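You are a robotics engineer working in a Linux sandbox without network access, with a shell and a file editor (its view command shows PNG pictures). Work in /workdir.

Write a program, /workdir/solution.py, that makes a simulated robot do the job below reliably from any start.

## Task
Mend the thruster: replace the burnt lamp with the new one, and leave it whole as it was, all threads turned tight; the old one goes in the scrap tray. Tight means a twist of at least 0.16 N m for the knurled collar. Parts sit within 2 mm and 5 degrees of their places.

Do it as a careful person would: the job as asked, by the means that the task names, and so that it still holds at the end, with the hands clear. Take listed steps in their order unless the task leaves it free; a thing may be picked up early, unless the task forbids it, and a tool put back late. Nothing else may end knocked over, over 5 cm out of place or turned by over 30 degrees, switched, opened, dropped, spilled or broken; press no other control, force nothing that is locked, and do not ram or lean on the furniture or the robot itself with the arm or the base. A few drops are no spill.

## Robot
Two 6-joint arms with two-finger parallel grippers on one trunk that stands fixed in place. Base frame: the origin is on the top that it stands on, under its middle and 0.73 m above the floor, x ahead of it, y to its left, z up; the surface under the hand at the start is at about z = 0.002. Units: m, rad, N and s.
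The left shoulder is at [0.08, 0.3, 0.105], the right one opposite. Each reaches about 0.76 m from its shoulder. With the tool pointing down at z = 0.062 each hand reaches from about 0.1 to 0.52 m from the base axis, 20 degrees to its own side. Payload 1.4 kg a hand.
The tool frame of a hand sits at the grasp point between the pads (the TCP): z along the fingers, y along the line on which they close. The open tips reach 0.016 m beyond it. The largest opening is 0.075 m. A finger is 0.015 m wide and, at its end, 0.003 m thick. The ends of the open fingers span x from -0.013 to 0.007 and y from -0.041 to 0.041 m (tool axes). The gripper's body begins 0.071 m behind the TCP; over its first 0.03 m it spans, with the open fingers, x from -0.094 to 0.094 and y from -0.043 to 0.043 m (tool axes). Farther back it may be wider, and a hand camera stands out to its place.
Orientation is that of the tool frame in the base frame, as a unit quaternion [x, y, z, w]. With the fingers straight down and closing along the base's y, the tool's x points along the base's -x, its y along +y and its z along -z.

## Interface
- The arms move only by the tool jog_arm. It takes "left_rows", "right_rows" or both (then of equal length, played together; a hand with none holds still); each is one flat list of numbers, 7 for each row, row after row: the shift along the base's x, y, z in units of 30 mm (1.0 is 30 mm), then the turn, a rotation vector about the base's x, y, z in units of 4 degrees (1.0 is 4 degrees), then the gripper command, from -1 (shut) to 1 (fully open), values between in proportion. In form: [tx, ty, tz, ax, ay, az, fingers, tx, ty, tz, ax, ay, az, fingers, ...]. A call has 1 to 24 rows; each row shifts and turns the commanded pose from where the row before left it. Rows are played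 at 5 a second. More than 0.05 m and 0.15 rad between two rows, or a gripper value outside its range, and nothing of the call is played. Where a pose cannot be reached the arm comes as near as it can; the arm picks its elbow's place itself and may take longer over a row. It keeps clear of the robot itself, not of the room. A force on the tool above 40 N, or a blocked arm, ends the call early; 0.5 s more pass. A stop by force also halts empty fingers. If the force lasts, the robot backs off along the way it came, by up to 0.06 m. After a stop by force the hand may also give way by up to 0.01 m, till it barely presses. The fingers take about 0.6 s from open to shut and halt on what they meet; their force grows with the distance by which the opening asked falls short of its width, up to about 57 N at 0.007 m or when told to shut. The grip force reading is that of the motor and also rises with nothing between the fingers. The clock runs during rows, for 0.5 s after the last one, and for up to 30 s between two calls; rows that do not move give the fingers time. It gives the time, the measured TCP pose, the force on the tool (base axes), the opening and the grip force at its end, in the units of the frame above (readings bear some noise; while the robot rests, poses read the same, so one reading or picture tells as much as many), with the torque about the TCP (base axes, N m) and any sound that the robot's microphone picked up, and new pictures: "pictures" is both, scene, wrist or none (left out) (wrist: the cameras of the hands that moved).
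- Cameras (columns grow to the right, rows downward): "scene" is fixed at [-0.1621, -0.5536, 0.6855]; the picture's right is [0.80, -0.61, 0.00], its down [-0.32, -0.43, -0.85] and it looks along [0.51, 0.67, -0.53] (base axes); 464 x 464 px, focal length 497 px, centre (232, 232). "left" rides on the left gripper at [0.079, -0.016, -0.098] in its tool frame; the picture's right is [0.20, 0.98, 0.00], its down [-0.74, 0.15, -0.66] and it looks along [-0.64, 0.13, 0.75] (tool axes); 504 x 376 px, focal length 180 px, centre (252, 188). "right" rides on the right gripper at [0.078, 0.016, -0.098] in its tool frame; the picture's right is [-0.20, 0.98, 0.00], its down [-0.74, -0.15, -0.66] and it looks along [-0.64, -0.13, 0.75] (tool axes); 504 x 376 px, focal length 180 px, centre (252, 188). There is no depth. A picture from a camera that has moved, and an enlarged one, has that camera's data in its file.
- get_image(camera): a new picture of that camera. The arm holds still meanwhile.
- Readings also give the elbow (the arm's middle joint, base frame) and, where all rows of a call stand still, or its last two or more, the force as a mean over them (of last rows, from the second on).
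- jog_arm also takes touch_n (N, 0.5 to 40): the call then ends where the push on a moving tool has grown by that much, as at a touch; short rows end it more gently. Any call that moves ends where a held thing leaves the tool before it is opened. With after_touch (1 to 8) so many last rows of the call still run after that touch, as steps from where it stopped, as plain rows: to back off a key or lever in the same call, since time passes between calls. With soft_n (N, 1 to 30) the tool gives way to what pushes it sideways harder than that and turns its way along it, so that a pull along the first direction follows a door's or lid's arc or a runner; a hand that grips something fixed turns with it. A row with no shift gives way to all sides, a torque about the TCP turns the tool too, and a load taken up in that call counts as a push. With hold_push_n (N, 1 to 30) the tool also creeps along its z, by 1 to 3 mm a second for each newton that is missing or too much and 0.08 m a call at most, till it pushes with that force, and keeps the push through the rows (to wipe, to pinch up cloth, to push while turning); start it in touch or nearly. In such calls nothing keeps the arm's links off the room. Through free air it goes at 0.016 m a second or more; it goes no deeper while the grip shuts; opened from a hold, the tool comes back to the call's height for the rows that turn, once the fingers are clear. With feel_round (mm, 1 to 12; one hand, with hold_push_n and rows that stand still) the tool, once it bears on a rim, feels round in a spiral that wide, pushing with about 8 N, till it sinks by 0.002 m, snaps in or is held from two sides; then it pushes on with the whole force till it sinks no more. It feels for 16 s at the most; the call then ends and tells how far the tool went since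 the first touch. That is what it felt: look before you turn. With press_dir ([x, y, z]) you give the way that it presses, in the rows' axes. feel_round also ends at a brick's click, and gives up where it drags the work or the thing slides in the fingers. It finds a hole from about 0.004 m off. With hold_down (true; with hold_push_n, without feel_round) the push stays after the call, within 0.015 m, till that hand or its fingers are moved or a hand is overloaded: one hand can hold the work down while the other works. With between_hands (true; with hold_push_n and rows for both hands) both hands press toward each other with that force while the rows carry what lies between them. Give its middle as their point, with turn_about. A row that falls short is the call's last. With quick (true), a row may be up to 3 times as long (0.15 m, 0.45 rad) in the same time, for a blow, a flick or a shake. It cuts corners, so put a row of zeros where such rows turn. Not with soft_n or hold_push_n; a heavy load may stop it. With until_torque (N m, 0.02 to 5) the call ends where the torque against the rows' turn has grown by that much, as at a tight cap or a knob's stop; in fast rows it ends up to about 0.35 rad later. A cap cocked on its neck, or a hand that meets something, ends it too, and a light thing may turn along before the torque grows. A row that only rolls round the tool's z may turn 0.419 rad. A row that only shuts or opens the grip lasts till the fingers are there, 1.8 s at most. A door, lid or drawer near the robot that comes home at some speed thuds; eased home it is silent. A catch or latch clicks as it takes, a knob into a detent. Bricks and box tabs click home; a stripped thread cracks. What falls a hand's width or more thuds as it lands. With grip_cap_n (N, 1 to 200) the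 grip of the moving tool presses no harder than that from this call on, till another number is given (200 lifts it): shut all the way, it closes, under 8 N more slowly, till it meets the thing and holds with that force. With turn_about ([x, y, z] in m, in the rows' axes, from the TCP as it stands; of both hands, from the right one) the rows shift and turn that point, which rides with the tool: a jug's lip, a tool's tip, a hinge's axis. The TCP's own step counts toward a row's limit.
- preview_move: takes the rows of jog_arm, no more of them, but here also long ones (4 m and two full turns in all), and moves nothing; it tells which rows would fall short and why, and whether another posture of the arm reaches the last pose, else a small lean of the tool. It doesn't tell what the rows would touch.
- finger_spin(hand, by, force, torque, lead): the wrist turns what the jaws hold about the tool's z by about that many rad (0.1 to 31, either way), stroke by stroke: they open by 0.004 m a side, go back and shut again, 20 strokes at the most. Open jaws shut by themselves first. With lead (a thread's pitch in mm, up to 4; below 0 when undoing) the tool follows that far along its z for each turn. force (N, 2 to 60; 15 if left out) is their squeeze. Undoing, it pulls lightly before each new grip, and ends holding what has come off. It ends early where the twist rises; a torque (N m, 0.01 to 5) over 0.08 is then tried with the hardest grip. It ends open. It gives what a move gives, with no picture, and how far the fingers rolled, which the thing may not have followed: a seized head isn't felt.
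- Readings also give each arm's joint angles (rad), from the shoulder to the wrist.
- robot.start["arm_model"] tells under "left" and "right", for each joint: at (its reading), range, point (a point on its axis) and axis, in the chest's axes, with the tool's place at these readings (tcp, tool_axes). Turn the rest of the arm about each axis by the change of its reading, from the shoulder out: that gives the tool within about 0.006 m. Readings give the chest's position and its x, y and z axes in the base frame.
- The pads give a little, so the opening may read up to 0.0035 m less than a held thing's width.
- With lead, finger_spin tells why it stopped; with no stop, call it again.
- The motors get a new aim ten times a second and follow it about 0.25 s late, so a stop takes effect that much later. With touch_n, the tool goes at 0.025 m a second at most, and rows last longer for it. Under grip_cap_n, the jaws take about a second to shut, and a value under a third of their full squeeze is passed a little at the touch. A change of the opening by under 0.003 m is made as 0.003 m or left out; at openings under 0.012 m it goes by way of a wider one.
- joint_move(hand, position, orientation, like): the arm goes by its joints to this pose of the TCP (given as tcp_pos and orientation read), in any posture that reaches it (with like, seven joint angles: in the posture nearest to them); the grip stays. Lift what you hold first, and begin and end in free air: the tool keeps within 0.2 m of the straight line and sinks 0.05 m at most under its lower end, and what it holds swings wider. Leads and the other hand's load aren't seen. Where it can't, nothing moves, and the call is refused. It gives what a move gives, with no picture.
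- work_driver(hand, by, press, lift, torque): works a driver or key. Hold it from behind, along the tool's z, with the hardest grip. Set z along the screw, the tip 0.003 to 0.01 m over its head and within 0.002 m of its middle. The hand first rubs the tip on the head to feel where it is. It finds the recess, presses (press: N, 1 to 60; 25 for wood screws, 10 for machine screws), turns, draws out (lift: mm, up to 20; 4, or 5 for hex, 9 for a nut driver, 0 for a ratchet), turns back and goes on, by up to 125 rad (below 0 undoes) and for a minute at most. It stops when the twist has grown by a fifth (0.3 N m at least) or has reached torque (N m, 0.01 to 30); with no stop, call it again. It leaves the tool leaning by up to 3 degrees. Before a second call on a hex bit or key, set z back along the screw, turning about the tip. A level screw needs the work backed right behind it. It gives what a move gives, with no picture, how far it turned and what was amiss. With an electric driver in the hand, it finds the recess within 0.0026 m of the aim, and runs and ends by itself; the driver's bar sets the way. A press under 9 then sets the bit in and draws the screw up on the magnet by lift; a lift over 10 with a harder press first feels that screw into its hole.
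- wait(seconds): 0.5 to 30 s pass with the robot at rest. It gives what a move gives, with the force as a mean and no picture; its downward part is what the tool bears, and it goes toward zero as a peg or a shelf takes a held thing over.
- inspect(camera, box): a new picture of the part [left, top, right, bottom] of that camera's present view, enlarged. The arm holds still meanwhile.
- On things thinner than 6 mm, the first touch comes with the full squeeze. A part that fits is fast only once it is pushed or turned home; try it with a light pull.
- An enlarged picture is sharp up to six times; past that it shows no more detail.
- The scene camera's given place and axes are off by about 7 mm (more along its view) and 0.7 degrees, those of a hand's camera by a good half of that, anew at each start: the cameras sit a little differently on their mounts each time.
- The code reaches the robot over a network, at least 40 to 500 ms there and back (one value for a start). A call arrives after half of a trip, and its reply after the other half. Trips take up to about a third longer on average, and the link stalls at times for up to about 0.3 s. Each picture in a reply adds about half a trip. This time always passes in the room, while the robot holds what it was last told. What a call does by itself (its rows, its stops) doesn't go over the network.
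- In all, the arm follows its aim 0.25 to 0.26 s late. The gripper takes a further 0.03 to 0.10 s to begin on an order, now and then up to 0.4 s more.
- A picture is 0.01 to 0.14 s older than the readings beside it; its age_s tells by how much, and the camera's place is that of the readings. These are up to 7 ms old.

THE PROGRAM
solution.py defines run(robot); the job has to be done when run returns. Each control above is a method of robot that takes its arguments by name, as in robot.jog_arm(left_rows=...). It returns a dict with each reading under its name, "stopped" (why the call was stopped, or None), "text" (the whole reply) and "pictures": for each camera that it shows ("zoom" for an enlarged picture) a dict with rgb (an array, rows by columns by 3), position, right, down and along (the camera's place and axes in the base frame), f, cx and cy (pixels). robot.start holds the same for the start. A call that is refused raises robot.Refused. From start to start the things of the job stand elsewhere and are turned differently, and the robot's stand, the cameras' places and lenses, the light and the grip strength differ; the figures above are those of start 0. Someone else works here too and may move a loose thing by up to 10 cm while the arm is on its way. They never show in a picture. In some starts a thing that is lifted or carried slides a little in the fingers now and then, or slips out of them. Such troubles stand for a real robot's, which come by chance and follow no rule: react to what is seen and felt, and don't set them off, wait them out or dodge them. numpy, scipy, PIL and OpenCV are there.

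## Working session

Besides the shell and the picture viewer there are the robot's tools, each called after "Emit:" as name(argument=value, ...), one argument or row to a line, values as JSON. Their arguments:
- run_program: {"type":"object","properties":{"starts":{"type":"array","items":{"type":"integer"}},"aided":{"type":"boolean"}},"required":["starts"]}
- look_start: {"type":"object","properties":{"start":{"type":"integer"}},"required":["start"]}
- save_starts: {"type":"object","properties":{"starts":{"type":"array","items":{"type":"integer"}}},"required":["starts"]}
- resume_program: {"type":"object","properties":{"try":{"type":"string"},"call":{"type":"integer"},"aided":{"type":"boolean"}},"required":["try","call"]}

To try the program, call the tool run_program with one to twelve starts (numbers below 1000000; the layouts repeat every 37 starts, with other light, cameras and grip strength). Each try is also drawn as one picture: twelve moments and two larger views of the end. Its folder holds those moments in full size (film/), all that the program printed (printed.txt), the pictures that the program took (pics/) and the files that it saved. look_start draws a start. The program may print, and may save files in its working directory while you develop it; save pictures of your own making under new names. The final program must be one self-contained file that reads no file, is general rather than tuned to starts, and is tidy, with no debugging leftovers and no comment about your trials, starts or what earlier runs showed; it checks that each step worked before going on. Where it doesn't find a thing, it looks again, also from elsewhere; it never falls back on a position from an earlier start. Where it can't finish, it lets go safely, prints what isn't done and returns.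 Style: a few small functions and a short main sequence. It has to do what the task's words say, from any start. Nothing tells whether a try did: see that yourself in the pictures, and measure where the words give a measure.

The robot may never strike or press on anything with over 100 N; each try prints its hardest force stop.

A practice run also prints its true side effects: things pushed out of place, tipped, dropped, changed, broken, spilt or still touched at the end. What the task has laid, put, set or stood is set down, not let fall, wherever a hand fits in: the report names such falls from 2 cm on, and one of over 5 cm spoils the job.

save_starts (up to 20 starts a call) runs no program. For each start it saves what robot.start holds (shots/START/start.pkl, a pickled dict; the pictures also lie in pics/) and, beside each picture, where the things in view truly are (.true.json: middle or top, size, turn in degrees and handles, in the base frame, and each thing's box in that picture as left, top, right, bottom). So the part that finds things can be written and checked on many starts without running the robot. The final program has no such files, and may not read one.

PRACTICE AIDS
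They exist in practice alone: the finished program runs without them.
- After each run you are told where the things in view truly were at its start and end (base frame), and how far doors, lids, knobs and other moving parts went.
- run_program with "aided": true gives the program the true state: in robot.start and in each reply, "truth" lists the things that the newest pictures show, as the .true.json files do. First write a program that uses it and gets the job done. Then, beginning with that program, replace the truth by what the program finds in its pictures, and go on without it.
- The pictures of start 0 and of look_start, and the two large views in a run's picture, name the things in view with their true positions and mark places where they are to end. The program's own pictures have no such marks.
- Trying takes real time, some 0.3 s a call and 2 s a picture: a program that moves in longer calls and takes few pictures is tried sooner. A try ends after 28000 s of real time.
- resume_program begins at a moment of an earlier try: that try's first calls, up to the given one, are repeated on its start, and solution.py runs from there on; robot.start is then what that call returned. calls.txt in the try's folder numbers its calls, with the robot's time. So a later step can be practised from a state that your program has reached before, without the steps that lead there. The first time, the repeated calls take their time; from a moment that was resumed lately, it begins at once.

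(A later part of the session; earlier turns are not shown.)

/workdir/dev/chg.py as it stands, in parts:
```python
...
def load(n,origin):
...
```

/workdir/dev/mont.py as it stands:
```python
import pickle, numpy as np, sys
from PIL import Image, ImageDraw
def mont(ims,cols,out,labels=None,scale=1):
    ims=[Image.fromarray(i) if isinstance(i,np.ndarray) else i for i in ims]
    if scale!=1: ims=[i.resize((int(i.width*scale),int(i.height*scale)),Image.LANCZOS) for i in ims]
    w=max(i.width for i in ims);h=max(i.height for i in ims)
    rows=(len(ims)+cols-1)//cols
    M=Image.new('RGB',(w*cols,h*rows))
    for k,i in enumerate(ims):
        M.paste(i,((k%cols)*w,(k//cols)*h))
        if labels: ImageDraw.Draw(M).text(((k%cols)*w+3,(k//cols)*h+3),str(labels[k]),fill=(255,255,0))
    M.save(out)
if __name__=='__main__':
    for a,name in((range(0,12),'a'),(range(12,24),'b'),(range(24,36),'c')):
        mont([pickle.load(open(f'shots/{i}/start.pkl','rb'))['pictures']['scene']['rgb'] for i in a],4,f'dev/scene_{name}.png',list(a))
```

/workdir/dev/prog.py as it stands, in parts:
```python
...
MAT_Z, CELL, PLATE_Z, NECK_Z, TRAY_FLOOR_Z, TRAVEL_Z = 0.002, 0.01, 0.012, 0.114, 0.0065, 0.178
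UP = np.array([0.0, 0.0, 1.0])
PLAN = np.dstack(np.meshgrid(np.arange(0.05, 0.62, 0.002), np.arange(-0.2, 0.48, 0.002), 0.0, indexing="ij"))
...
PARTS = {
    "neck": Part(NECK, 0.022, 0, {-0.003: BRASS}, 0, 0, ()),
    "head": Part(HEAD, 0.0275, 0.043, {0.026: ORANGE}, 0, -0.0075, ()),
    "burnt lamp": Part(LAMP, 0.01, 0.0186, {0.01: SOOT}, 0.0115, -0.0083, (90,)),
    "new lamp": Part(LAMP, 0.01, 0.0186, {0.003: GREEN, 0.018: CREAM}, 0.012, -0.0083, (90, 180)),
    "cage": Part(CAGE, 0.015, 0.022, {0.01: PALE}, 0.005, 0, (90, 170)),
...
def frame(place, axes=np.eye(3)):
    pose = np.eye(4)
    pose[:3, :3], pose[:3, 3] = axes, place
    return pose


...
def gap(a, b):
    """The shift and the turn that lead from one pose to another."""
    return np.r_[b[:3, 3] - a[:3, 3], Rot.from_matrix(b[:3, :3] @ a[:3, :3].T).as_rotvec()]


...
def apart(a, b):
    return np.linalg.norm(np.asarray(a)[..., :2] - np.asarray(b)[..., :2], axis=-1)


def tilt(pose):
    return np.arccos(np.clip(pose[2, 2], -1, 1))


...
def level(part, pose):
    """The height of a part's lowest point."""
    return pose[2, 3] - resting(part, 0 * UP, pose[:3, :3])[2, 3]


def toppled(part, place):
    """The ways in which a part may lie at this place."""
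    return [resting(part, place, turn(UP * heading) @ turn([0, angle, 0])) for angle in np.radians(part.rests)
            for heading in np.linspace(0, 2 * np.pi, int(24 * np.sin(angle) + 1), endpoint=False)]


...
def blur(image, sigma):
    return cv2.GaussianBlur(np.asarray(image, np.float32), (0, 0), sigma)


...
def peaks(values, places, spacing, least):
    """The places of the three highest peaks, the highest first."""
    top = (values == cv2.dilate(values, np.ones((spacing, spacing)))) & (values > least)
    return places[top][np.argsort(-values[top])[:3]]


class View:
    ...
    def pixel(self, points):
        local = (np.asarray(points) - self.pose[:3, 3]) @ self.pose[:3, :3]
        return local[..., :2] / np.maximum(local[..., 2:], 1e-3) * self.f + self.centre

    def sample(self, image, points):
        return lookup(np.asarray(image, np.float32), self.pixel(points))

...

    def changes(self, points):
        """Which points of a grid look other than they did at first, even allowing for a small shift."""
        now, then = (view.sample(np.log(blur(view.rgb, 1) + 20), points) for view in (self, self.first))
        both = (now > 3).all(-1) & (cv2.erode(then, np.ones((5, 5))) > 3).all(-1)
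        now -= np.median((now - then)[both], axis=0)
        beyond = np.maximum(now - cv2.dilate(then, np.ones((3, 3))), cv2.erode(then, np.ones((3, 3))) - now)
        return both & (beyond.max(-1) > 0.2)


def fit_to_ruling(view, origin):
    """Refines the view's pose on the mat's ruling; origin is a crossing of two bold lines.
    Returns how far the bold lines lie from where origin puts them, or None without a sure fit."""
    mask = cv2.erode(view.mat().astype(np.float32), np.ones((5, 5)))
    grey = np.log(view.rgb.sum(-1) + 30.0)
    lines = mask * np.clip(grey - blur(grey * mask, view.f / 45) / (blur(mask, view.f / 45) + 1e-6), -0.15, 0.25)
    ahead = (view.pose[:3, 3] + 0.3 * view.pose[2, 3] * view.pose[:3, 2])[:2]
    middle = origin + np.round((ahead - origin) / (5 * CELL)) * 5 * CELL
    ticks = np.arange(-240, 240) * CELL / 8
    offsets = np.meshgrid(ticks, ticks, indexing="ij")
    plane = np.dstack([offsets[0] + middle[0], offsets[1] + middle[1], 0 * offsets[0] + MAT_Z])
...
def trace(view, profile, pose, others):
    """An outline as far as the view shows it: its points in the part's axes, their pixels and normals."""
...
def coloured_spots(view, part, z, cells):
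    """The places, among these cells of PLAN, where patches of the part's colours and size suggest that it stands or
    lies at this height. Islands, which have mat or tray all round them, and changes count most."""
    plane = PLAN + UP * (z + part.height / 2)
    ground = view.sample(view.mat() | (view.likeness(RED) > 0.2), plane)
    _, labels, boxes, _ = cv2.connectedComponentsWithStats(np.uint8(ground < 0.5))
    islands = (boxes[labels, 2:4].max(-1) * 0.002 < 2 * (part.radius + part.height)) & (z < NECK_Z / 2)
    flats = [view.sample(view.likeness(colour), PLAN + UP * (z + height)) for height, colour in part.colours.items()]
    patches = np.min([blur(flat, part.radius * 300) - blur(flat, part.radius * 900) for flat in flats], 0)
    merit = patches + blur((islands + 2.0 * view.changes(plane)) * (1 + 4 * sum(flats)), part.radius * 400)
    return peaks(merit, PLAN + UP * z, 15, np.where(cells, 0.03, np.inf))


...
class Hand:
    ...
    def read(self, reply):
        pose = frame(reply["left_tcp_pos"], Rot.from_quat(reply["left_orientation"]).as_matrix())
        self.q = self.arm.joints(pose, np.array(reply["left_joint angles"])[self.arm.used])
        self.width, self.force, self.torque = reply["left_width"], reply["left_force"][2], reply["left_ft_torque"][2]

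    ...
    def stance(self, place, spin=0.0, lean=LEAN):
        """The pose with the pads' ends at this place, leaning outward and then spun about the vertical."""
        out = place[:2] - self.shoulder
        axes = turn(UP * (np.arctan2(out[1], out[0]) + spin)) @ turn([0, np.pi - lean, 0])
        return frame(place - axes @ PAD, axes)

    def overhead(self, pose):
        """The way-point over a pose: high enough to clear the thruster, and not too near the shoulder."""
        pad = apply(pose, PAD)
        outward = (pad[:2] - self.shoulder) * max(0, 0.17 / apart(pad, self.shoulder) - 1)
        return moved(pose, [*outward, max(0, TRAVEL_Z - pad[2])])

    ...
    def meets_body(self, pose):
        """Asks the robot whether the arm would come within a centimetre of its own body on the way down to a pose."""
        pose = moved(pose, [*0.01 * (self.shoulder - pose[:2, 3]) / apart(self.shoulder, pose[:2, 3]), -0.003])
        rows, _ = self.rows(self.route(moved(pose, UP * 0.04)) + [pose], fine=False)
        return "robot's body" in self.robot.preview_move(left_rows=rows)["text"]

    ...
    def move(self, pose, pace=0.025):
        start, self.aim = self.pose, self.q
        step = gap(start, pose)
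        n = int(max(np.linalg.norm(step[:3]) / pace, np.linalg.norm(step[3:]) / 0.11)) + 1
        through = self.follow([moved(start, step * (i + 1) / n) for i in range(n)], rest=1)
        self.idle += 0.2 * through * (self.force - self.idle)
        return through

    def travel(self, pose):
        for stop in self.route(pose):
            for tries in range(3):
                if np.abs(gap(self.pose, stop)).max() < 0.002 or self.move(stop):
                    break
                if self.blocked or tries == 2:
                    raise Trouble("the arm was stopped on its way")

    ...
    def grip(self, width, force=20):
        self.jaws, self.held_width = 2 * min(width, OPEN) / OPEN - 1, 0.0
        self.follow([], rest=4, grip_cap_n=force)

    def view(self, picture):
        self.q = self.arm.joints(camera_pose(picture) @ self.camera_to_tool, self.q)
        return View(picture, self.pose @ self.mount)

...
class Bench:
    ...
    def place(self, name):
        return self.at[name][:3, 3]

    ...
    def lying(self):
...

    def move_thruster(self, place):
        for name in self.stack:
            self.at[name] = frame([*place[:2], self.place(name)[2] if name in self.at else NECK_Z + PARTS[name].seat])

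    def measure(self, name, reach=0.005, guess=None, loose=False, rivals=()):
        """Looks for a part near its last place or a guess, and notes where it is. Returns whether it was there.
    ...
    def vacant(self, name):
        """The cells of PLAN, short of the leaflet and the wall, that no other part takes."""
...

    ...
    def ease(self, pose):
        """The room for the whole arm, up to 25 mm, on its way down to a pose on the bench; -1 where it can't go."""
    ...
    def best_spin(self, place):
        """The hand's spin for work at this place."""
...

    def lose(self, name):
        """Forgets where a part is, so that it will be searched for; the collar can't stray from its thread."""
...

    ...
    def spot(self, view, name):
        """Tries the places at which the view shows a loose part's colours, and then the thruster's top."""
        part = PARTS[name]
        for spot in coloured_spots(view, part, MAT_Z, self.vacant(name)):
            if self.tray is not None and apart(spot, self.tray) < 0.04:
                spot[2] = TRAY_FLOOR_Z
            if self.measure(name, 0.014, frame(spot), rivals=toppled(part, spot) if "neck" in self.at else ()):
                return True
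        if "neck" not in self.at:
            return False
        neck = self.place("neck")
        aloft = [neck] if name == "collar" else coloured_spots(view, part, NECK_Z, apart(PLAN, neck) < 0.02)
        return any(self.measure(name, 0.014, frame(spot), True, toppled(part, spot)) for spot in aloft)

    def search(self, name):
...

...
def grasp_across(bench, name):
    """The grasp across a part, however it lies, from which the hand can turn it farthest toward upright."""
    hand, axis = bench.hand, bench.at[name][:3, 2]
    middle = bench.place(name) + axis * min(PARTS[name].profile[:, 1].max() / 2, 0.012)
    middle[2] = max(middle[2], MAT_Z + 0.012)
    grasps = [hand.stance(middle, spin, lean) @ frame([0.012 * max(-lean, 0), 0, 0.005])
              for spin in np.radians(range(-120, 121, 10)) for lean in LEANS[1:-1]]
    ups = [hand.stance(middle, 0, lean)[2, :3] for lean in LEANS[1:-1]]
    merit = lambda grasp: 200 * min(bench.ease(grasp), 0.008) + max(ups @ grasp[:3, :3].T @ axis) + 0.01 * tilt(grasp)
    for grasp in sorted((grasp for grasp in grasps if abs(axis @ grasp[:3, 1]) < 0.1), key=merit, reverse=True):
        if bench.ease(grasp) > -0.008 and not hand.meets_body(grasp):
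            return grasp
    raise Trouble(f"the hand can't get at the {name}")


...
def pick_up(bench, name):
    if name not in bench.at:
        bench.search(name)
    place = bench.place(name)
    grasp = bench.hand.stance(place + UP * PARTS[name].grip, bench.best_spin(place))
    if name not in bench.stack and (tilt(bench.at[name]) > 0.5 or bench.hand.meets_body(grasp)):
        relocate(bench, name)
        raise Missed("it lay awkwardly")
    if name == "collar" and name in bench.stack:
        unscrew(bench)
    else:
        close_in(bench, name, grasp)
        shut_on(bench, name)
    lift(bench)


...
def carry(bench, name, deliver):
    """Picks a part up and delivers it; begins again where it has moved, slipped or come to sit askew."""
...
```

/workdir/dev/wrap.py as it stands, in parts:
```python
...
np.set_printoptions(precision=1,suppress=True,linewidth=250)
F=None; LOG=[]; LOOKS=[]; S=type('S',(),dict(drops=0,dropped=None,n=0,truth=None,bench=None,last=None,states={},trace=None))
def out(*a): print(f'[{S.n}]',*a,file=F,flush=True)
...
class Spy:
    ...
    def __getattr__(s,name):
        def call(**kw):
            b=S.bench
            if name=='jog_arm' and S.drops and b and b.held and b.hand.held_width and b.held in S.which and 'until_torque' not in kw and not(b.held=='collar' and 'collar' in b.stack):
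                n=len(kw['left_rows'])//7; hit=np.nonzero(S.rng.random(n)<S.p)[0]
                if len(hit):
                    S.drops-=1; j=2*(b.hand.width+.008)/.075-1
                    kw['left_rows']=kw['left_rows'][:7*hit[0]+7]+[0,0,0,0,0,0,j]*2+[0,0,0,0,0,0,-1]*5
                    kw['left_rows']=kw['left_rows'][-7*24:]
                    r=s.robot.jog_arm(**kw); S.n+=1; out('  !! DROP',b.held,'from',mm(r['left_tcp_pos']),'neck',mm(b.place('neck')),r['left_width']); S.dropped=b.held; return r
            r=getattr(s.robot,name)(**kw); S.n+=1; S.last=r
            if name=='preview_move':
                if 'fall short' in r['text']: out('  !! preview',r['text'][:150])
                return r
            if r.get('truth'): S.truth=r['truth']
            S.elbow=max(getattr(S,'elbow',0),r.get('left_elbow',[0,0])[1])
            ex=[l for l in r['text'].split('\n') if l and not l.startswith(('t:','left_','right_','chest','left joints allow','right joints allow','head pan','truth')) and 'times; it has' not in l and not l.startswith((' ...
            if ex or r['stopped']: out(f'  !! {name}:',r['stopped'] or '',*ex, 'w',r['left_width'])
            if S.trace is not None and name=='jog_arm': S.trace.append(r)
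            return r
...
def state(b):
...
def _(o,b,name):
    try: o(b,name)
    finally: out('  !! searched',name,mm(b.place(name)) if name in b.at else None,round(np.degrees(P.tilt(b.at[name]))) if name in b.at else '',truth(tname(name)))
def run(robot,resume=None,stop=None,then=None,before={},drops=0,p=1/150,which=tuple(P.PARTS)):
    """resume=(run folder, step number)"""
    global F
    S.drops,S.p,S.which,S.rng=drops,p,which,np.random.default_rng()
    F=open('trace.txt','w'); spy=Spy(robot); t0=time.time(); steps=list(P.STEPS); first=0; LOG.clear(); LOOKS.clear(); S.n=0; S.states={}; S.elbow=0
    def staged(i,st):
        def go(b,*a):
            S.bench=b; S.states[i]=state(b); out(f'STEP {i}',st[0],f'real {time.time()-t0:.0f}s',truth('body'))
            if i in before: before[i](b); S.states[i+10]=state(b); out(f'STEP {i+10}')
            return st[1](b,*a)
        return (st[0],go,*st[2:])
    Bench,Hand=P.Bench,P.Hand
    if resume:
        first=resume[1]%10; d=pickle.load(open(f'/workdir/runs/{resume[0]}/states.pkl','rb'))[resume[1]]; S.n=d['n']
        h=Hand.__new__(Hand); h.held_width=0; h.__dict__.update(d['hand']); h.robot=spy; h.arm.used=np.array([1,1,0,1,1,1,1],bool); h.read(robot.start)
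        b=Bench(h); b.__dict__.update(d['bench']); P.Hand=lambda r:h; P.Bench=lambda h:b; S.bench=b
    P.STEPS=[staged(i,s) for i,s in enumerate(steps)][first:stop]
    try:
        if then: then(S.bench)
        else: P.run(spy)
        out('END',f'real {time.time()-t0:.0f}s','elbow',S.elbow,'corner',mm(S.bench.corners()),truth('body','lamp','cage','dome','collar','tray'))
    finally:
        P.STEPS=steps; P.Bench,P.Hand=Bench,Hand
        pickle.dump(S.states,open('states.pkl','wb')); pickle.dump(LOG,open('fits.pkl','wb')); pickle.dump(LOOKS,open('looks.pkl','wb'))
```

View /workdir/dev/m.png

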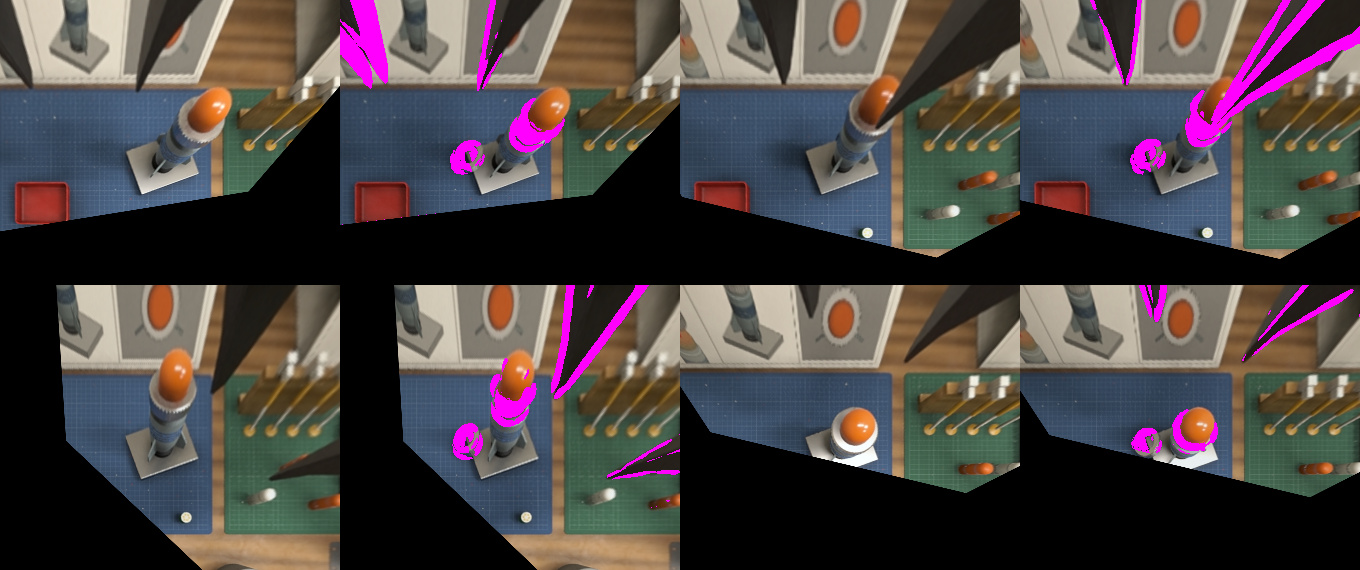

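```bash
cd /workdir; python - <<'E'
s=open('dev/prog.py').read()
def rep(a,b):
    global s
    assert s.count(a)==1,a
    s=s.replace(a,b)
a=s.index('    def changes(self, points):'); b=s.index('\n\ndef fit_to_ruling')
s=s[:a]+'''    def changes(self, points):
        """Which points of a grid look other than at first. Only the picture's top counts; below are the fingers."""
        views = self, self.first
        now, then = (view.sample(np.log(blur(view.rgb, 1) + 20), points) for view in views)
        inside = np.all([abs(view.pixel(points) / view.size - [0.5, 0.2]) < [0.49, 0.19] for view in views], (0, -1))
        return inside & (np.maximum(now - cv2.dilate(then, None), cv2.erode(then, None) - now).max(-1) > 0.2)
'''+s[b:]
rep('''        for spot in coloured_spots(view, part, MAT_Z, self.vacant(name)):
            if self.tray is not None and apart(spot, self.tray) < 0.04:
                spot[2] = TRAY_FLOOR_Z
            if self.measure(name, 0.014, frame(spot), rivals=toppled(part, spot) if "neck" in self.at else ()):
                return True
''','''        for spot in coloured_spots(view, part, MAT_Z, self.vacant(name)):
            if self.tray is not None and apart(spot, self.tray) < 0.04:
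                spot[2] = TRAY_FLOOR_Z
            elif self.by_plate(name, spot):
                spot[2] = (MAT_Z + PLATE_Z) / 2
            rivals = toppled(part, spot) if "neck" in self.at else ()
            if self.measure(name, 0.014, frame(spot), self.by_plate(name, spot), rivals):
                return True
''')
rep('''    def move_thruster(self, place):''','''    def by_plate(self, name, place):
        """Whether a part at this place may be on the thruster's base plate, or lean on it."""
        return "neck" in self.at and apart(place, self.place("neck")) < 0.075 + PARTS[name].radius

    def move_thruster(self, place):''')
rep('''    middle[2] = max(middle[2], MAT_Z + 0.012)
''','''    middle[2] = max(middle[2], level(PARTS[name], bench.at[name]) + 0.012)
''')
rep('''    if name not in bench.stack and (tilt(bench.at[name]) > 0.5 or bench.hand.meets_body(grasp)):
''','''    cramped = place[2] < NECK_Z / 2 and bench.by_plate(name, place) and (tilt(bench.at[name]) > 0.15 or bench.ease(grasp) < 0)
    if name not in bench.stack and (tilt(bench.at[name]) > 0.5 or cramped or bench.hand.meets_body(grasp)):
''')
open('dev/prog.py','w').write(s)
E
python dev/chg.py
cat > dev/chg2.py <<'E'
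import sys,glob,pickle,re,numpy as np; sys.path.insert(0,'/workdir/dev')
import prog as P
for d in sorted(glob.glob('/workdir/runs/04[6-9]*')+glob.glob('/workdir/runs/05[01]*')):
    try: tr=open(d+'/trace.txt').read()
    except: continue
    if 'searched' not in tr: continue
    L=pickle.load(open(d+'/looks.pkl','rb')); n1=int(re.search(r'\[(\d+)\] STEP 1',tr)[1]) if 'STEP 0' in tr else 0
    first=[l['view'] for l in L if l['n']<n1 and l['view'].sure][:-1]
    for m in re.finditer(r'\[(\d+)\]   !! searched (.+?) \[\s*(\S+)\s+(\S+)\s+(\S+)\s*\] \d+ \D+\[(.+?)\]',tr):
        n,name=int(m[1]),m[2]; t=np.array(eval(m[6])); got=np.array([float(m[3]),float(m[4])])/1e3
        if t[2]>.05 or np.linalg.norm(got-t[:2])>.025: continue
        res=[]
        for l in L:
            v=l['view']
            if not(n-30<l['n']<=n and v.sure): continue
            f=min(first,key=lambda f:np.linalg.norm(P.gap(f.pose,v.pose)),default=None)
            if f is None or np.linalg.norm(P.gap(f.pose,v.pose))>.1: continue
            cells=(P.PLAN[...,0]<.55)&(P.PLAN[...,1]<.45); r=[]
            for v.first in (v,f):
                sp=P.coloured_spots(v,P.PARTS[name],P.MAT_Z,cells); e=P.apart(sp,got) if len(sp) else np.array([1.])
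                r.append(f'{e.argmin()}({e.min()*1e3:.0f})' if e.min()<.02 else '-')
            res.append('>'.join(r))
        print(d[-12:],n,name,*res)
E
python dev/chg2.py
```

```text
old [[482.0, 114.0], [292.0, 202.0], [276.0, 118.0]]
new [[306.0, 226.0], [340.0, 114.0], [480.0, 114.0]]
old [[256.0, 182.0], [152.0, 108.0], [480.0, 114.0]]
new [[308.0, 224.0], [332.0, 122.0], [152.0, 108.0]]
old [[152.0, 108.0], [50.0, -200.0], [260.0, 186.0]]
new [[306.0, 222.0], [352.0, 154.0], [152.0, 108.0]]
old [[300.0, 204.0], [482.0, 114.0], [544.0, -128.0]]
new [[310.0, 228.0], [294.0, 126.0], [482.0, 114.0]]
/046_start51 276 burnt lamp 0(5)>0(5)
/046_start55 330 cage ->- 0(1)>0(1)
/046_start55 342 cage ->- ->- 2(3)>2(3)
/046_start56 290 new lamp ->-
/046_start56 440 dome 0(6)>0(6)
/046_start57 279 burnt lamp ->- 0(5)>0(4)
/046_start58 158 collar 0(2)>0(2)
/046_start58 559 dome 0(6)>0(6)
/046_start60 323 new lamp 0(1)>0(1)
/046_start60 481 dome 1(7)>-
/048_start57 243 cage 0(0)>0(0)
/048_start57 572 collar 0(3)>0(10)
/048_start61 357 new lamp ->- ->- 2(3)>-
/048_start61 466 new lamp 2(17)>-
/048_start61 478 new lamp 2(16)>- 0(14)>-
/048_start61 490 new lamp 2(17)>- 0(16)>- 0(16)>-
/048_start61 502 new lamp 0(15)>- 0(15)>- 0(15)>-
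/048_start61 514 new lamp 0(14)>- 0(14)>- 0(14)>-
/048_start61 526 new lamp 0(15)>- 0(15)>- 0(15)>-
/048_start61 538 new lamp 0(15)>- 0(15)>- 0(15)>-
/048_start61 550 new lamp 0(15)>- 0(15)>- 0(15)>-
/048_start61 562 new lamp 0(15)>- 0(15)>- 0(15)>-
/048_start61 574 new lamp 0(15)>- 0(15)>- 0(15)>-
/048_start62 139 collar 0(3)>0(2)
/048_start63 375 cage 0(0)>0(0)
/048_start63 407 cage 2(2)>-
/048_start63 433 cage 2(6)>- 2(3)>-
/048_start63 464 cage 2(1)>-
/048_start63 489 cage 2(1)>- 1(1)>-
/048_start64 507 collar 0(1)>0(1)
/048_start65 196 dome 0(4)>0(4)
/048_start65 324 burnt lamp 0(5)>0(5)
/048_start65 886 dome 0(6)>0(4)
/048_start67 240 cage ->- ->- ->- 0(1)>0(1)
/048_start67 417 new lamp 2(3)>1(0)
049_start225 460 dome 1(5)>-
049_start227 438 dome 1(12)>2(12)
049_start229 186 dome 0(5)>0(5)
049_start232 291 new lamp 0(1)>2(1)
049_start233 348 cage 1(1)>-
051_start242 160 collar ->0(10) 0(0)>0(3)
051_start242 191 collar ->0(11) 0(1)>0(4)
051_start244 290 new lamp 2(6)>1(2)
```

```bash
cd /workdir; python - <<'E'
s=open('dev/prog.py').read()
def rep(a,b):
    global s
    assert s.count(a)==1,a
    s=s.replace(a,b)
rep('''    lies at this height. Islands, which have mat or tray all round them, and changes count most."""''',
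'''    lies at this height. Patches that are new come first, then islands, which have mat or tray all round them."""''')
rep('''    merit = patches + blur((islands + 2.0 * view.changes(plane)) * (1 + 4 * sum(flats)), part.radius * 400)
    return peaks(merit, PLAN + UP * z, 15, np.where(cells, 0.03, np.inf))
''','''    new, apart_from_all = (blur(cue, part.radius * 400) for cue in (view.changes(plane) * sum(flats), islands * (1 + 4 * sum(flats))))
    return np.vstack([peaks(merit, PLAN + UP * z, 15, np.where(cells, 0.03, np.inf)) for merit in (new, patches + apart_from_all)])
''')
open('dev/prog.py','w').write(s)
E
python dev/chg.py; sed -i "s/r.append(f'{e.argmin()}({e.min()\*1e3:.0f})' if e.min()<.02 else '-')/r.append(f'{np.argmax(e<.02)}({e[np.argmax(e<.02)]*1e3:.0f})\/{len(e)}' if e.min()<.02 else f'-\/{len(e)}')/" dev/chg2.py; python dev/chg2.py | grep -v start61
```

```text
old [[482.0, 114.0], [292.0, 202.0], [276.0, 118.0]]
new [[306.0, 224.0], [332.0, 120.0], [482.0, 114.0], [292.0, 202.0], [276.0, 118.0]]
old [[256.0, 182.0], [152.0, 108.0], [480.0, 114.0]]
new [[308.0, 226.0], [334.0, 122.0], [256.0, 182.0], [152.0, 108.0], [480.0, 114.0]]
old [[152.0, 108.0], [50.0, -200.0], [260.0, 186.0]]
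new [[308.0, 222.0], [348.0, 154.0], [152.0, 108.0], [50.0, -200.0], [260.0, 186.0]]
old [[300.0, 204.0], [482.0, 114.0], [544.0, -128.0]]
new [[312.0, 230.0], [294.0, 118.0], [300.0, 204.0], [482.0, 114.0], [544.0, -128.0]]
/046_start51 276 burnt lamp 0(5)/3>0(7)/4
/046_start55 330 cage -/3>-/4 0(1)/3>0(1)/3
/046_start55 342 cage -/3>-/4 -/3>-/3 2(3)/3>3(3)/4
/046_start56 290 new lamp -/3>-/6
/046_start56 440 dome 0(6)/3>0(6)/4
/046_start57 279 burnt lamp -/3>-/5 0(5)/3>0(5)/4
/046_start58 158 collar 0(2)/3>0(5)/4
/046_start58 559 dome 0(6)/3>0(6)/3
/046_start60 323 new lamp 0(1)/3>0(1)/6
/046_start60 481 dome 1(7)/3>1(7)/3
/048_start57 243 cage 0(0)/3>0(0)/5
/048_start57 572 collar 0(3)/3>0(14)/4
/048_start62 139 collar 0(3)/3>0(3)/4
/048_start63 375 cage 0(0)/3>0(0)/3
/048_start63 407 cage 2(2)/3>3(2)/4
/048_start63 433 cage 2(6)/3>3(6)/4 2(3)/3>3(3)/4
/048_start63 464 cage 2(1)/3>3(1)/4
/048_start63 489 cage 2(1)/3>3(1)/4 1(1)/3>2(1)/4
/048_start64 507 collar 0(1)/3>0(3)/4
/048_start65 196 dome 0(4)/3>0(4)/4
/048_start65 324 burnt lamp 0(5)/3>0(5)/4
/048_start65 886 dome 0(6)/3>0(4)/4
/048_start67 240 cage -/3>-/6 -/3>-/6 -/3>-/6 0(1)/3>0(1)/6
/048_start67 417 new lamp 2(3)/3>1(0)/6
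049_start225 460 dome 1(5)/3>1(5)/3
049_start227 438 dome 1(12)/3>1(12)/3
049_start229 186 dome 0(5)/3>0(5)/3
049_start232 291 new lamp 0(1)/3>3(1)/6
049_start233 348 cage 1(1)/3>4(1)/6
051_start242 160 collar -/3>0(12)/4 0(0)/3>0(0)/3
051_start242 191 collar -/3>0(13)/4 0(1)/3>0(1)/3
051_start244 290 new lamp 2(6)/3>0(2)/6
```

```bash
cd /workdir; python - <<'E'
s=open('dev/prog.py').read()
def rep(a,b):
    global s
    assert s.count(a)==1,a
    s=s.replace(a,b)
rep('''    new, apart_from_all = (blur(cue, part.radius * 400) for cue in (view.changes(plane) * sum(flats), islands * (1 + 4 * sum(flats))))
    return np.vstack([peaks(merit, PLAN + UP * z, 15, np.where(cells, 0.03, np.inf)) for merit in (new, patches + apart_from_all)])
''','''    merits = [blur(view.changes(plane) * sum(flats), part.radius * 400),
              patches + blur(islands * (1 + 4 * sum(flats)), part.radius * 400)]
    return np.vstack([peaks(merit, PLAN + UP * z, 15, np.where(cells, 0.03, np.inf)) for merit in merits])
''')
rep('''    place = bench.place(name)
    grasp = bench.hand.stance(place + UP * PARTS[name].grip, bench.best_spin(place))
    cramped = place[2] < NECK_Z / 2 and bench.by_plate(name, place) and (tilt(bench.at[name]) > 0.15 or bench.ease(grasp) < 0)
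    if name not in bench.stack and (tilt(bench.at[name]) > 0.5 or cramped or bench.hand.meets_body(grasp)):
''','''    place, slant = bench.place(name), tilt(bench.at[name])
    grasp = bench.hand.stance(place + UP * PARTS[name].grip, bench.best_spin(place))
    cramped = name in bench.lying() and bench.by_plate(name, place) and (slant > 0.2 or bench.ease(grasp) < 0)
    if name not in bench.stack and (slant > 0.5 or cramped or bench.hand.meets_body(grasp)):
''')
open('dev/prog.py','w').write(s)
w=open('dev/wrap.py').read()
w=w.replace("            if r.get('truth'): S.truth=r['truth']\n","            if r.get('truth'): S.truth=r['truth']; KNOWN.update({t['name']:t for t in S.truth if 'centre' in t})\n")
w=w.replace("F=None; LOG=[];","KNOWN={}; F=None; LOG=[];")
w=w.replace("def run(robot,resume","""FULL={'collar':'knurled collar','dome':'thruster dome','cage':'vane cage','new lamp':'lamp','burnt lamp':'burnt lamp'}
def drop_trials(b,names,radii=(.03,.08)):
    \"\"\"dev only: lets parts fall beside the thruster and has the program fetch them\"\"\"
    h=b.hand; gone=set(); rng=np.random.default_rng()
    for k,name in enumerate(names):
        if name in gone: continue
        def let_fall(b):
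            a=rng.uniform(0,2*np.pi); r=rng.uniform(*radii); p=b.place('neck')*[1,1,0]+[r*np.cos(a),r*np.sin(a),P.TRAVEL_Z]
            h.travel(h.stance(p)); b.held=None; h.grip(h.width+.013); b.lose(name); KNOWN.pop(FULL[name],None)
        try:
            P.carry(b,name,let_fall); S.states[20+k]=state(b); out('DROPPED',20+k,name); n0=S.n; first=[]
            def first_truth(b):
                t=KNOWN.get(FULL[name]); body=KNOWN['thruster body']
                if t and not first: first.append(f"r{P.apart(t['centre'],body['centre'])*1e3:.0f} {t['centre']} t{t['tilt']}")
            S.first_truth=first_truth
            try: P.carry(b,name,P.park); res='ok'
            except (P.Trouble,P.Missed) as e:
                res=f'FAIL {e}'; gone.add(name)
                if b.held: h.grip(h.width+.013); b.held=None
                h.move(h.overhead(h.pose),.012)
            first_truth(b); t=KNOWN.get(FULL[name],{}); body=KNOWN['thruster body']
            out('TRIAL',20+k,name,*first,'->',res,f'calls {n0}+{S.n-n0}','end tilt',t.get('tilt'),'body',body['centre'][:2],body['yaw'],body['tilt'])
        except (P.Trouble,P.Missed) as e: out('TRIAL setup failed',name,e); return
        finally: S.first_truth=None
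def run(robot,resume""")
w=w.replace("    finally: out('  !! searched'","    finally:\n        if getattr(S,'first_truth',None): S.first_truth(b)\n        out('  !! searched'")
w=w.replace("first=resume[1]%10;","first=resume[1]%10 if resume[1]<20 else 4;")
w=w.replace("LOG.clear(); LOOKS.clear();","LOG.clear(); LOOKS.clear(); KNOWN.clear();")
open('dev/wrap.py','w').write(w)
E
cat > solution.py <<'E'
import sys; sys.path.insert(0,'/workdir/dev')
import wrap
def run(robot): wrap.run(robot,stop=5,before={4:lambda b:wrap.drop_trials(b,['collar','cage','dome','new lamp','collar','cage','dome','collar'])})
E
python -c "
import sys; sys.path.insert(0,'dev'); import wrap"; grep -n "def drop_trials" -B2 dev/wrap.py | head
```

```text
121-        out('  !! searched',name,mm(b.place(name)) if name in b.at else None,round(np.degrees(P.tilt(b.at[name]))) if name in b.at else '',truth(tname(name)))
122-FULL={'collar':'knurled collar','dome':'thruster dome','cage':'vane cage','new lamp':'lamp','burnt lamp':'burnt lamp'}
123:def drop_trials(b,names,radii=(.03,.08)):
```

Emit:
run_program(
  starts=[255,3,8,14,20,27],
  aided=true,
)

```text
start 255: the program ran to its end; ended at 5119 s after 1555 calls; force stops 0; side effects: none; picture: runs/053_start255/film.png
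truly, at the start (base frame, m): thruster body middle [0.281, 0.149, 0.058], turned -70.0 degrees; lamp middle [0.142, 0.103, 0.012], turned -100.0 degrees; thruster dome middle [0.281, 0.149, 0.132], turned -70.0 degrees; knurled collar middle [0.281, 0.149, 0.114], turned -70.0 degrees; scrap top [0.2, 0.383, 0.006], turned -90.0 degrees; leaflet middle [0.544, 0.283, 0.133], turned -90.0 degrees; leaflet middle [0.544, -0.342, 0.133], turned -90.0 degrees; landing leg middle [0.341, -0.163, 0.044], turned 180.0 degrees; moon base middle [0.27, -0.312, 0.037], turned -90.0 degrees; landing leg middle [0.341, -0.119, 0.044], turned -180.0 degrees; white fuel tank middle [0.24, -0.162, 0.024], turned -90.0 degrees; landing leg middle [0.341, -0.075, 0.044], turned -180.0 degrees; scrap tray middle [0.2, 0.383, 0.013], turned -90.0 degrees; orange fuel tank middle [0.24, -0.102, 0.024], turned -90.0 degrees; landing leg middle [0.341, -0.031, 0.044], turned -180.0 degrees; orange fuel tank middle [0.17, -0.162, 0.024], turned -90.0 degrees
truly, at the end (base frame, m): thruster body middle [0.281, 0.149, 0.058], turned -70.0 degrees; lamp middle [0.28, 0.274, 0.012], turned -11.0 degrees; vane cage middle [0.38, 0.243, 0.013], turned 26.0 degrees; thruster dome middle [0.432, 0.112, 0.02], turned 171.0 degrees; knurled collar middle [0.224, 0.14, 0.019], turned -140.0 degrees; burnt lamp middle [0.281, 0.149, 0.115], turned -71.0 degrees; scrap top [0.2, 0.383, 0.006], turned -90.0 degrees; leaflet middle [0.544, -0.342, 0.133], turned -90.0 degrees; landing leg middle [0.341, -0.163, 0.044], turned 180.0 degrees; moon base middle [0.27, -0.312, 0.037], turned -90.0 degrees; landing leg middle [0.341, -0.119, 0.044], turned -180.0 degrees; white fuel tank middle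 [0.24, -0.162, 0.024], turned -90.0 degrees; landing leg middle [0.341, -0.075, 0.044], turned -180.0 degrees; scrap tray middle [0.2, 0.383, 0.013], turned -90.0 degrees; orange fuel tank middle [0.24, -0.102, 0.024], turned -90.0 degrees; landing leg middle [0.341, -0.031, 0.044], turned -180.0 degrees
Once more for the collar: it has moved.
Once more for the collar: it has moved.
Once more for the collar: it has moved.
Once more for the collar: it has moved.
Once more for the collar: it has moved.
Once more for the cage: it slipped out of the fingers.
Once more for the dome: it has moved.
Once more for the dome: it has moved.
Once more for the dome: it has moved.
Once more for the dome: it has moved.
Once more for the dome: it has moved.
Once more for the dome: it has moved.
Once more for the dome: it has moved.
Once more for the dome: it has moved.
Once more for the dome: it has moved.
Once more for the dome: it has moved.
Once more for the dome: it has moved.
Once more for the dome: it has moved.
Once more for the dome: it has moved.
Once more for the new lamp: it lay awkwardly.
Can't put the burnt lamp in the scrap tray: the burnt lamp is nowhere to be seen.
Not done: put the burnt lamp in the scrap tray

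start 3: the program ran to its end; ended at 2792 s after 1410 calls; force stops 0; side effects: none; picture: runs/053_start3/film.png
truly, at the start (base frame, m): thruster body middle [0.427, 0.184, 0.058], turned -88.0 degrees; lamp middle [0.303, 0.16, 0.012], turned -78.0 degrees; thruster dome middle [0.427, 0.184, 0.132], turned -88.0 degrees; knurled collar middle [0.427, 0.184, 0.114], turned -88.0 degrees; scrap top [0.3, 0.333, 0.006], turned -90.0 degrees; landing leg middle [0.441, -0.213, 0.044], turned 180.0 degrees; moon base middle [0.37, -0.362, 0.037], turned -90.0 degrees; white fuel tank middle [0.34, -0.212, 0.024], turned -90.0 degrees; scrap tray middle [0.3, 0.333, 0.013], turned -90.0 degrees; landing leg middle [0.441, -0.169, 0.044], turned -180.0 degrees; orange fuel tank middle [0.27, -0.212, 0.024], turned -90.0 degrees; orange fuel tank middle [0.34, -0.152, 0.024], turned -90.0 degrees; landing leg middle [0.441, -0.125, 0.044], turned -180.0 degrees; landing leg middle [0.441, -0.081, 0.044], turned -180.0 degrees; leaflet middle [0.644, 0.233, 0.133], turned -90.0 degrees; white fuel tank middle [0.28, -0.087, 0.024], turned -90.0 degrees
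truly, at the end (base frame, m): thruster body middle [0.428, 0.183, 0.058], turned -88.0 degrees; lamp middle [0.319, 0.112, 0.012], turned -54.0 degrees; vane cage middle [0.429, 0.303, 0.013], turned -179.0 degrees; thruster dome middle [0.406, 0.076, 0.02], turned -23.0 degrees; knurled collar middle [0.42, 0.098, 0.029], turned -49.0 degrees; burnt lamp middle [0.303, 0.334, 0.016], turned -69.0 degrees; scrap top [0.301, 0.333, 0.006], turned -90.0 degrees; landing leg middle [0.441, -0.213, 0.044], turned 180.0 degrees; moon base middle [0.37, -0.362, 0.037], turned -90.0 degrees; white fuel tank middle [0.34, -0.212, 0.024], turned -90.0 degrees; landing leg middle [0.441, -0.169, 0.044], turned -180.0 degrees; orange fuel tank middle [0.27, -0.212, 0.024], turned -90.0 degrees; orange fuel tank middle [0.34, -0.152, 0.024], turned -90.0 degrees; scrap tray middle [0.301, 0.333, 0.013], turned -90.0 degrees; landing leg middle [0.441, -0.125, 0.044], turned -180.0 degrees; landing leg middle [0.441, -0.081, 0.044], turned -180.0 degrees
Once more for the cage: it lay awkwardly.
Once more for the cage: it lay awkwardly.
Once more for the cage: it lay awkwardly.
Once more for the dome: it lay awkwardly.
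Once more for the dome: it lay awkwardly.
Once more for the dome: it lay awkwardly.
Once more for the dome: it lay awkwardly.
Once more for the dome: it lay awkwardly.
Once more for the dome: it lay awkwardly.
Once more for the cage: it lay awkwardly.
Once more for the cage: it lay awkwardly.

start 8: the program ran to its end; ended at 1371 s after 827 calls; force stops 0; side effects: none; picture: runs/053_start8/film.png
truly, at the start (base frame, m): thruster body middle [0.302, 0.161, 0.058], turned -89.0 degrees; lamp middle [0.491, 0.246, 0.012], turned 163.0 degrees; thruster dome middle [0.302, 0.161, 0.132], turned -89.0 degrees; knurled collar middle [0.302, 0.161, 0.114], turned -89.0 degrees; scrap top [0.3, 0.333, 0.006], turned -90.0 degrees; landing leg middle [0.441, -0.213, 0.044], turned 180.0 degrees; moon base middle [0.37, -0.362, 0.037], turned -90.0 degrees; white fuel tank middle [0.34, -0.212, 0.024], turned -90.0 degrees; scrap tray middle [0.3, 0.333, 0.013], turned -90.0 degrees; landing leg middle [0.441, -0.169, 0.044], turned -180.0 degrees; orange fuel tank middle [0.27, -0.212, 0.024], turned -90.0 degrees; orange fuel tank middle [0.34, -0.152, 0.024], turned -90.0 degrees; landing leg middle [0.441, -0.125, 0.044], turned -180.0 degrees; landing leg middle [0.441, -0.081, 0.044], turned -180.0 degrees; leaflet middle [0.642, 0.236, 0.133], turned -88.0 degrees; leaflet middle [0.644, -0.392, 0.133], turned -90.0 degrees
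truly, at the end (base frame, m): thruster body middle [0.302, 0.159, 0.058], turned -87.0 degrees; lamp middle [0.361, 0.118, 0.012], turned -145.0 degrees; vane cage middle [0.419, 0.272, 0.013], turned 40.0 degrees; thruster dome middle [0.297, 0.108, 0.034], turned -111.0 degrees; knurled collar middle [0.369, 0.185, 0.017], turned -7.0 degrees; burnt lamp middle [0.419, 0.373, 0.012], turned -45.0 degrees; scrap top [0.293, 0.334, 0.006], turned -93.0 degrees; landing leg middle [0.441, -0.213, 0.044], turned 180.0 degrees; moon base middle [0.37, -0.362, 0.037], turned -90.0 degrees; white fuel tank middle [0.34, -0.212, 0.024], turned -90.0 degrees; landing leg middle [0.441, -0.169, 0.044], turned -180.0 degrees; orange fuel tank middle [0.27, -0.212, 0.024], turned -90.0 degrees; orange fuel tank middle [0.34, -0.152, 0.024], turned -90.0 degrees; landing leg middle [0.441, -0.125, 0.044], turned -180.0 degrees; landing leg middle [0.441, -0.081, 0.044], turned -180.0 degrees; scrap tray middle [0.293, 0.334, 0.013], turned -93.0 degrees
Once more for the collar: it has moved.
Once more for the cage: it slipped out of the fingers.
Once more for the cage: it slipped out of the fingers.
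Once more for the cage: it lay awkwardly.
Can't put the burnt lamp in the scrap tray: the burnt lamp is nowhere to be seen.
Not done: put the burnt lamp in the scrap tray

start 14: the program ran to its end; ended at 613 s after 442 calls; force stops 0; side effects: none; picture: runs/053_start14/film.png
truly, at the start (base frame, m): thruster body middle [0.332, 0.11, 0.058], turned -82.0 degrees; lamp middle [0.343, 0.009, 0.012], turned -83.0 degrees; thruster dome middle [0.332, 0.11, 0.132], turned -82.0 degrees; knurled collar middle [0.332, 0.11, 0.114], turned -82.0 degrees; scrap top [0.3, 0.283, 0.006], turned -90.0 degrees; landing leg middle [0.441, -0.263, 0.044], turned 180.0 degrees; landing leg middle [0.441, -0.219, 0.044], turned -180.0 degrees; white fuel tank middle [0.34, -0.262, 0.024], turned -90.0 degrees; scrap tray middle [0.3, 0.283, 0.013], turned -90.0 degrees; orange fuel tank middle [0.34, -0.202, 0.024], turned -90.0 degrees; landing leg middle [0.441, -0.175, 0.044], turned -180.0 degrees; moon base middle [0.37, -0.412, 0.037], turned -90.0 degrees; orange fuel tank middle [0.27, -0.262, 0.024], turned -90.0 degrees; landing leg middle [0.441, -0.131, 0.044], turned -180.0 degrees; white fuel tank middle [0.28, -0.137, 0.024], turned -90.0 degrees; leaflet middle [0.638, 0.194, 0.133], turned -90.0 degrees
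truly, at the end (base frame, m): thruster body middle [0.332, 0.11, 0.058], turned -81.0 degrees; lamp middle [0.343, 0.009, 0.012], turned -83.0 degrees; thruster dome middle [0.43, 0.294, 0.02], turned -19.0 degrees; knurled collar middle [0.43, 0.203, 0.01], turned -4.0 degrees; burnt lamp middle [0.332, 0.11, 0.115], turned -74.0 degrees; scrap top [0.3, 0.283, 0.006], turned -90.0 degrees; landing leg middle [0.441, -0.263, 0.044], turned 180.0 degrees; landing leg middle [0.441, -0.219, 0.044], turned -180.0 degrees; white fuel tank middle [0.34, -0.262, 0.024], turned -90.0 degrees; orange fuel tank middle [0.34, -0.202, 0.024], turned -90.0 degrees; landing leg middle [0.441, -0.175, 0.044], turned -180.0 degrees; moon base middle [0.37, -0.412, 0.037], turned -90.0 degrees; orange fuel tank middle [0.27, -0.262, 0.024], turned -90.0 degrees; landing leg middle [0.441, -0.131, 0.044], turned -180.0 degrees; white fuel tank middle [0.28, -0.137, 0.024], turned -90.0 degrees; scrap tray middle [0.3, 0.283, 0.013], turned -90.0 degrees
Once more for the cage: it has moved.
Once more for the cage: it has moved.
Once more for the cage: it has moved.
Once more for the cage: it has moved.
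Once more for the cage: it has moved.
Once more for the cage: it has moved.
Can't take the cage off: the cage is nowhere to be seen.
Not done: take the cage off; put the burnt lamp in the scrap tray

start 20: the program ran to its end; ended at 3522 s after 1333 calls; force stops 1, the hardest at 40 N; side effects: none; picture: runs/053_start20/film.png
truly, at the start (base frame, m): thruster body middle [0.395, 0.084, 0.058], turned -102.0 degrees; lamp middle [0.371, -0.067, 0.01], turned 80.0 degrees; thruster dome middle [0.395, 0.084, 0.132], turned -102.0 degrees; knurled collar middle [0.395, 0.084, 0.114], turned -102.0 degrees; scrap top [0.3, 0.283, 0.006], turned -90.0 degrees; landing leg middle [0.441, -0.263, 0.044], turned 180.0 degrees; landing leg middle [0.441, -0.219, 0.044], turned -180.0 degrees; white fuel tank middle [0.34, -0.262, 0.024], turned -90.0 degrees; scrap tray middle [0.3, 0.283, 0.013], turned -90.0 degrees; orange fuel tank middle [0.34, -0.202, 0.024], turned -90.0 degrees; landing leg middle [0.441, -0.175, 0.044], turned -180.0 degrees; moon base middle [0.37, -0.412, 0.037], turned -90.0 degrees; orange fuel tank middle [0.27, -0.262, 0.024], turned -90.0 degrees; landing leg middle [0.441, -0.131, 0.044], turned -180.0 degrees; white fuel tank middle [0.28, -0.137, 0.024], turned -90.0 degrees; leaflet middle [0.644, 0.183, 0.133], turned -90.0 degrees
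truly, at the end (base frame, m): thruster body middle [0.395, 0.084, 0.058], turned -101.0 degrees; lamp middle [0.43, 0.103, 0.026], turned 102.0 degrees; vane cage middle [0.519, 0.012, 0.017], turned -127.0 degrees; thruster dome middle [0.15, -0.046, 0.018], turned -97.0 degrees; knurled collar middle [0.521, 0.071, 0.01], turned 68.0 degrees; burnt lamp middle [0.293, 0.291, 0.016], turned -74.0 degrees; scrap top [0.291, 0.289, 0.006], turned -95.0 degrees; landing leg middle [0.441, -0.263, 0.044], turned 180.0 degrees; landing leg middle [0.441, -0.219, 0.044], turned -180.0 degrees; white fuel tank middle [0.34, -0.262, 0.024], turned -90.0 degrees; orange fuel tank middle [0.34, -0.202, 0.024], turned -90.0 degrees; landing leg middle [0.441, -0.175, 0.044], turned -180.0 degrees; moon base middle [0.37, -0.412, 0.037], turned -90.0 degrees; orange fuel tank middle [0.27, -0.262, 0.024], turned -90.0 degrees; scrap tray middle [0.291, 0.289, 0.013], turned -95.0 degrees; landing leg middle [0.441, -0.131, 0.044], turned -180.0 degrees
Once more for the cage: it has moved.
Once more for the cage: it lay awkwardly.
Once more for the cage: it lay awkwardly.
Once more for the cage: it lay awkwardly.
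Once more for the collar: it lay awkwardly.
Once more for the collar: it lay awkwardly.
Once more for the collar: it lay awkwardly.
Once more for the collar: it lay awkwardly.

start 27: the program ran to its end; ended at 3533 s after 1416 calls; force stops 0; side effects: none; picture: runs/053_start27/film.png
truly, at the start (base frame, m): thruster body middle [0.37, 0.119, 0.058], turned -89.0 degrees; lamp middle [0.479, 0.06, 0.012], turned 161.0 degrees; thruster dome middle [0.37, 0.119, 0.132], turned -89.0 degrees; knurled collar middle [0.37, 0.119, 0.114], turned -89.0 degrees; scrap top [0.3, 0.283, 0.006], turned -90.0 degrees; landing leg middle [0.441, -0.263, 0.044], turned 180.0 degrees; landing leg middle [0.441, -0.219, 0.044], turned -180.0 degrees; white fuel tank middle [0.34, -0.262, 0.024], turned -90.0 degrees; scrap tray middle [0.3, 0.283, 0.013], turned -90.0 degrees; landing leg middle [0.441, -0.175, 0.044], turned -180.0 degrees; orange fuel tank middle [0.34, -0.202, 0.024], turned -90.0 degrees; moon base middle [0.37, -0.412, 0.037], turned -90.0 degrees; orange fuel tank middle [0.27, -0.262, 0.024], turned -90.0 degrees; landing leg middle [0.441, -0.131, 0.044], turned -180.0 degrees; white fuel tank middle [0.28, -0.137, 0.024], turned -90.0 degrees; leaflet middle [0.646, 0.211, 0.133], turned -90.0 degrees
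truly, at the end (base frame, m): thruster body middle [0.37, 0.119, 0.058], turned -89.0 degrees; lamp middle [0.41, 0.232, 0.012], turned -81.0 degrees; vane cage middle [0.419, 0.323, 0.013], turned -49.0 degrees; thruster dome middle [0.338, 0.196, 0.02], turned -84.0 degrees; knurled collar middle [0.435, 0.085, 0.018], turned 89.0 degrees; burnt lamp middle [0.302, 0.283, 0.016], turned -64.0 degrees; scrap top [0.299, 0.283, 0.006], turned -90.0 degrees; landing leg middle [0.441, -0.263, 0.044], turned 180.0 degrees; landing leg middle [0.441, -0.219, 0.044], turned -180.0 degrees; white fuel tank middle [0.34, -0.262, 0.024], turned -90.0 degrees; landing leg middle [0.441, -0.175, 0.044], turned -180.0 degrees; orange fuel tank middle [0.34, -0.202, 0.024], turned -90.0 degrees; moon base middle [0.37, -0.412, 0.037], turned -90.0 degrees; orange fuel tank middle [0.27, -0.262, 0.024], turned -90.0 degrees; landing leg middle [0.441, -0.131, 0.044], turned -180.0 degrees; scrap tray middle [0.299, 0.283, 0.013], turned -90.0 degrees
Once more for the dome: it lay awkwardly.
Once more for the dome: it lay awkwardly.
Once more for the dome: it lay awkwardly.
Once more for the dome: it has moved.
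Once more for the new lamp: it lay awkwardly.
Once more for the collar: it lay awkwardly.
Once more for the collar: it lay awkwardly.
Once more for the cage: it lay awkwardly.
```

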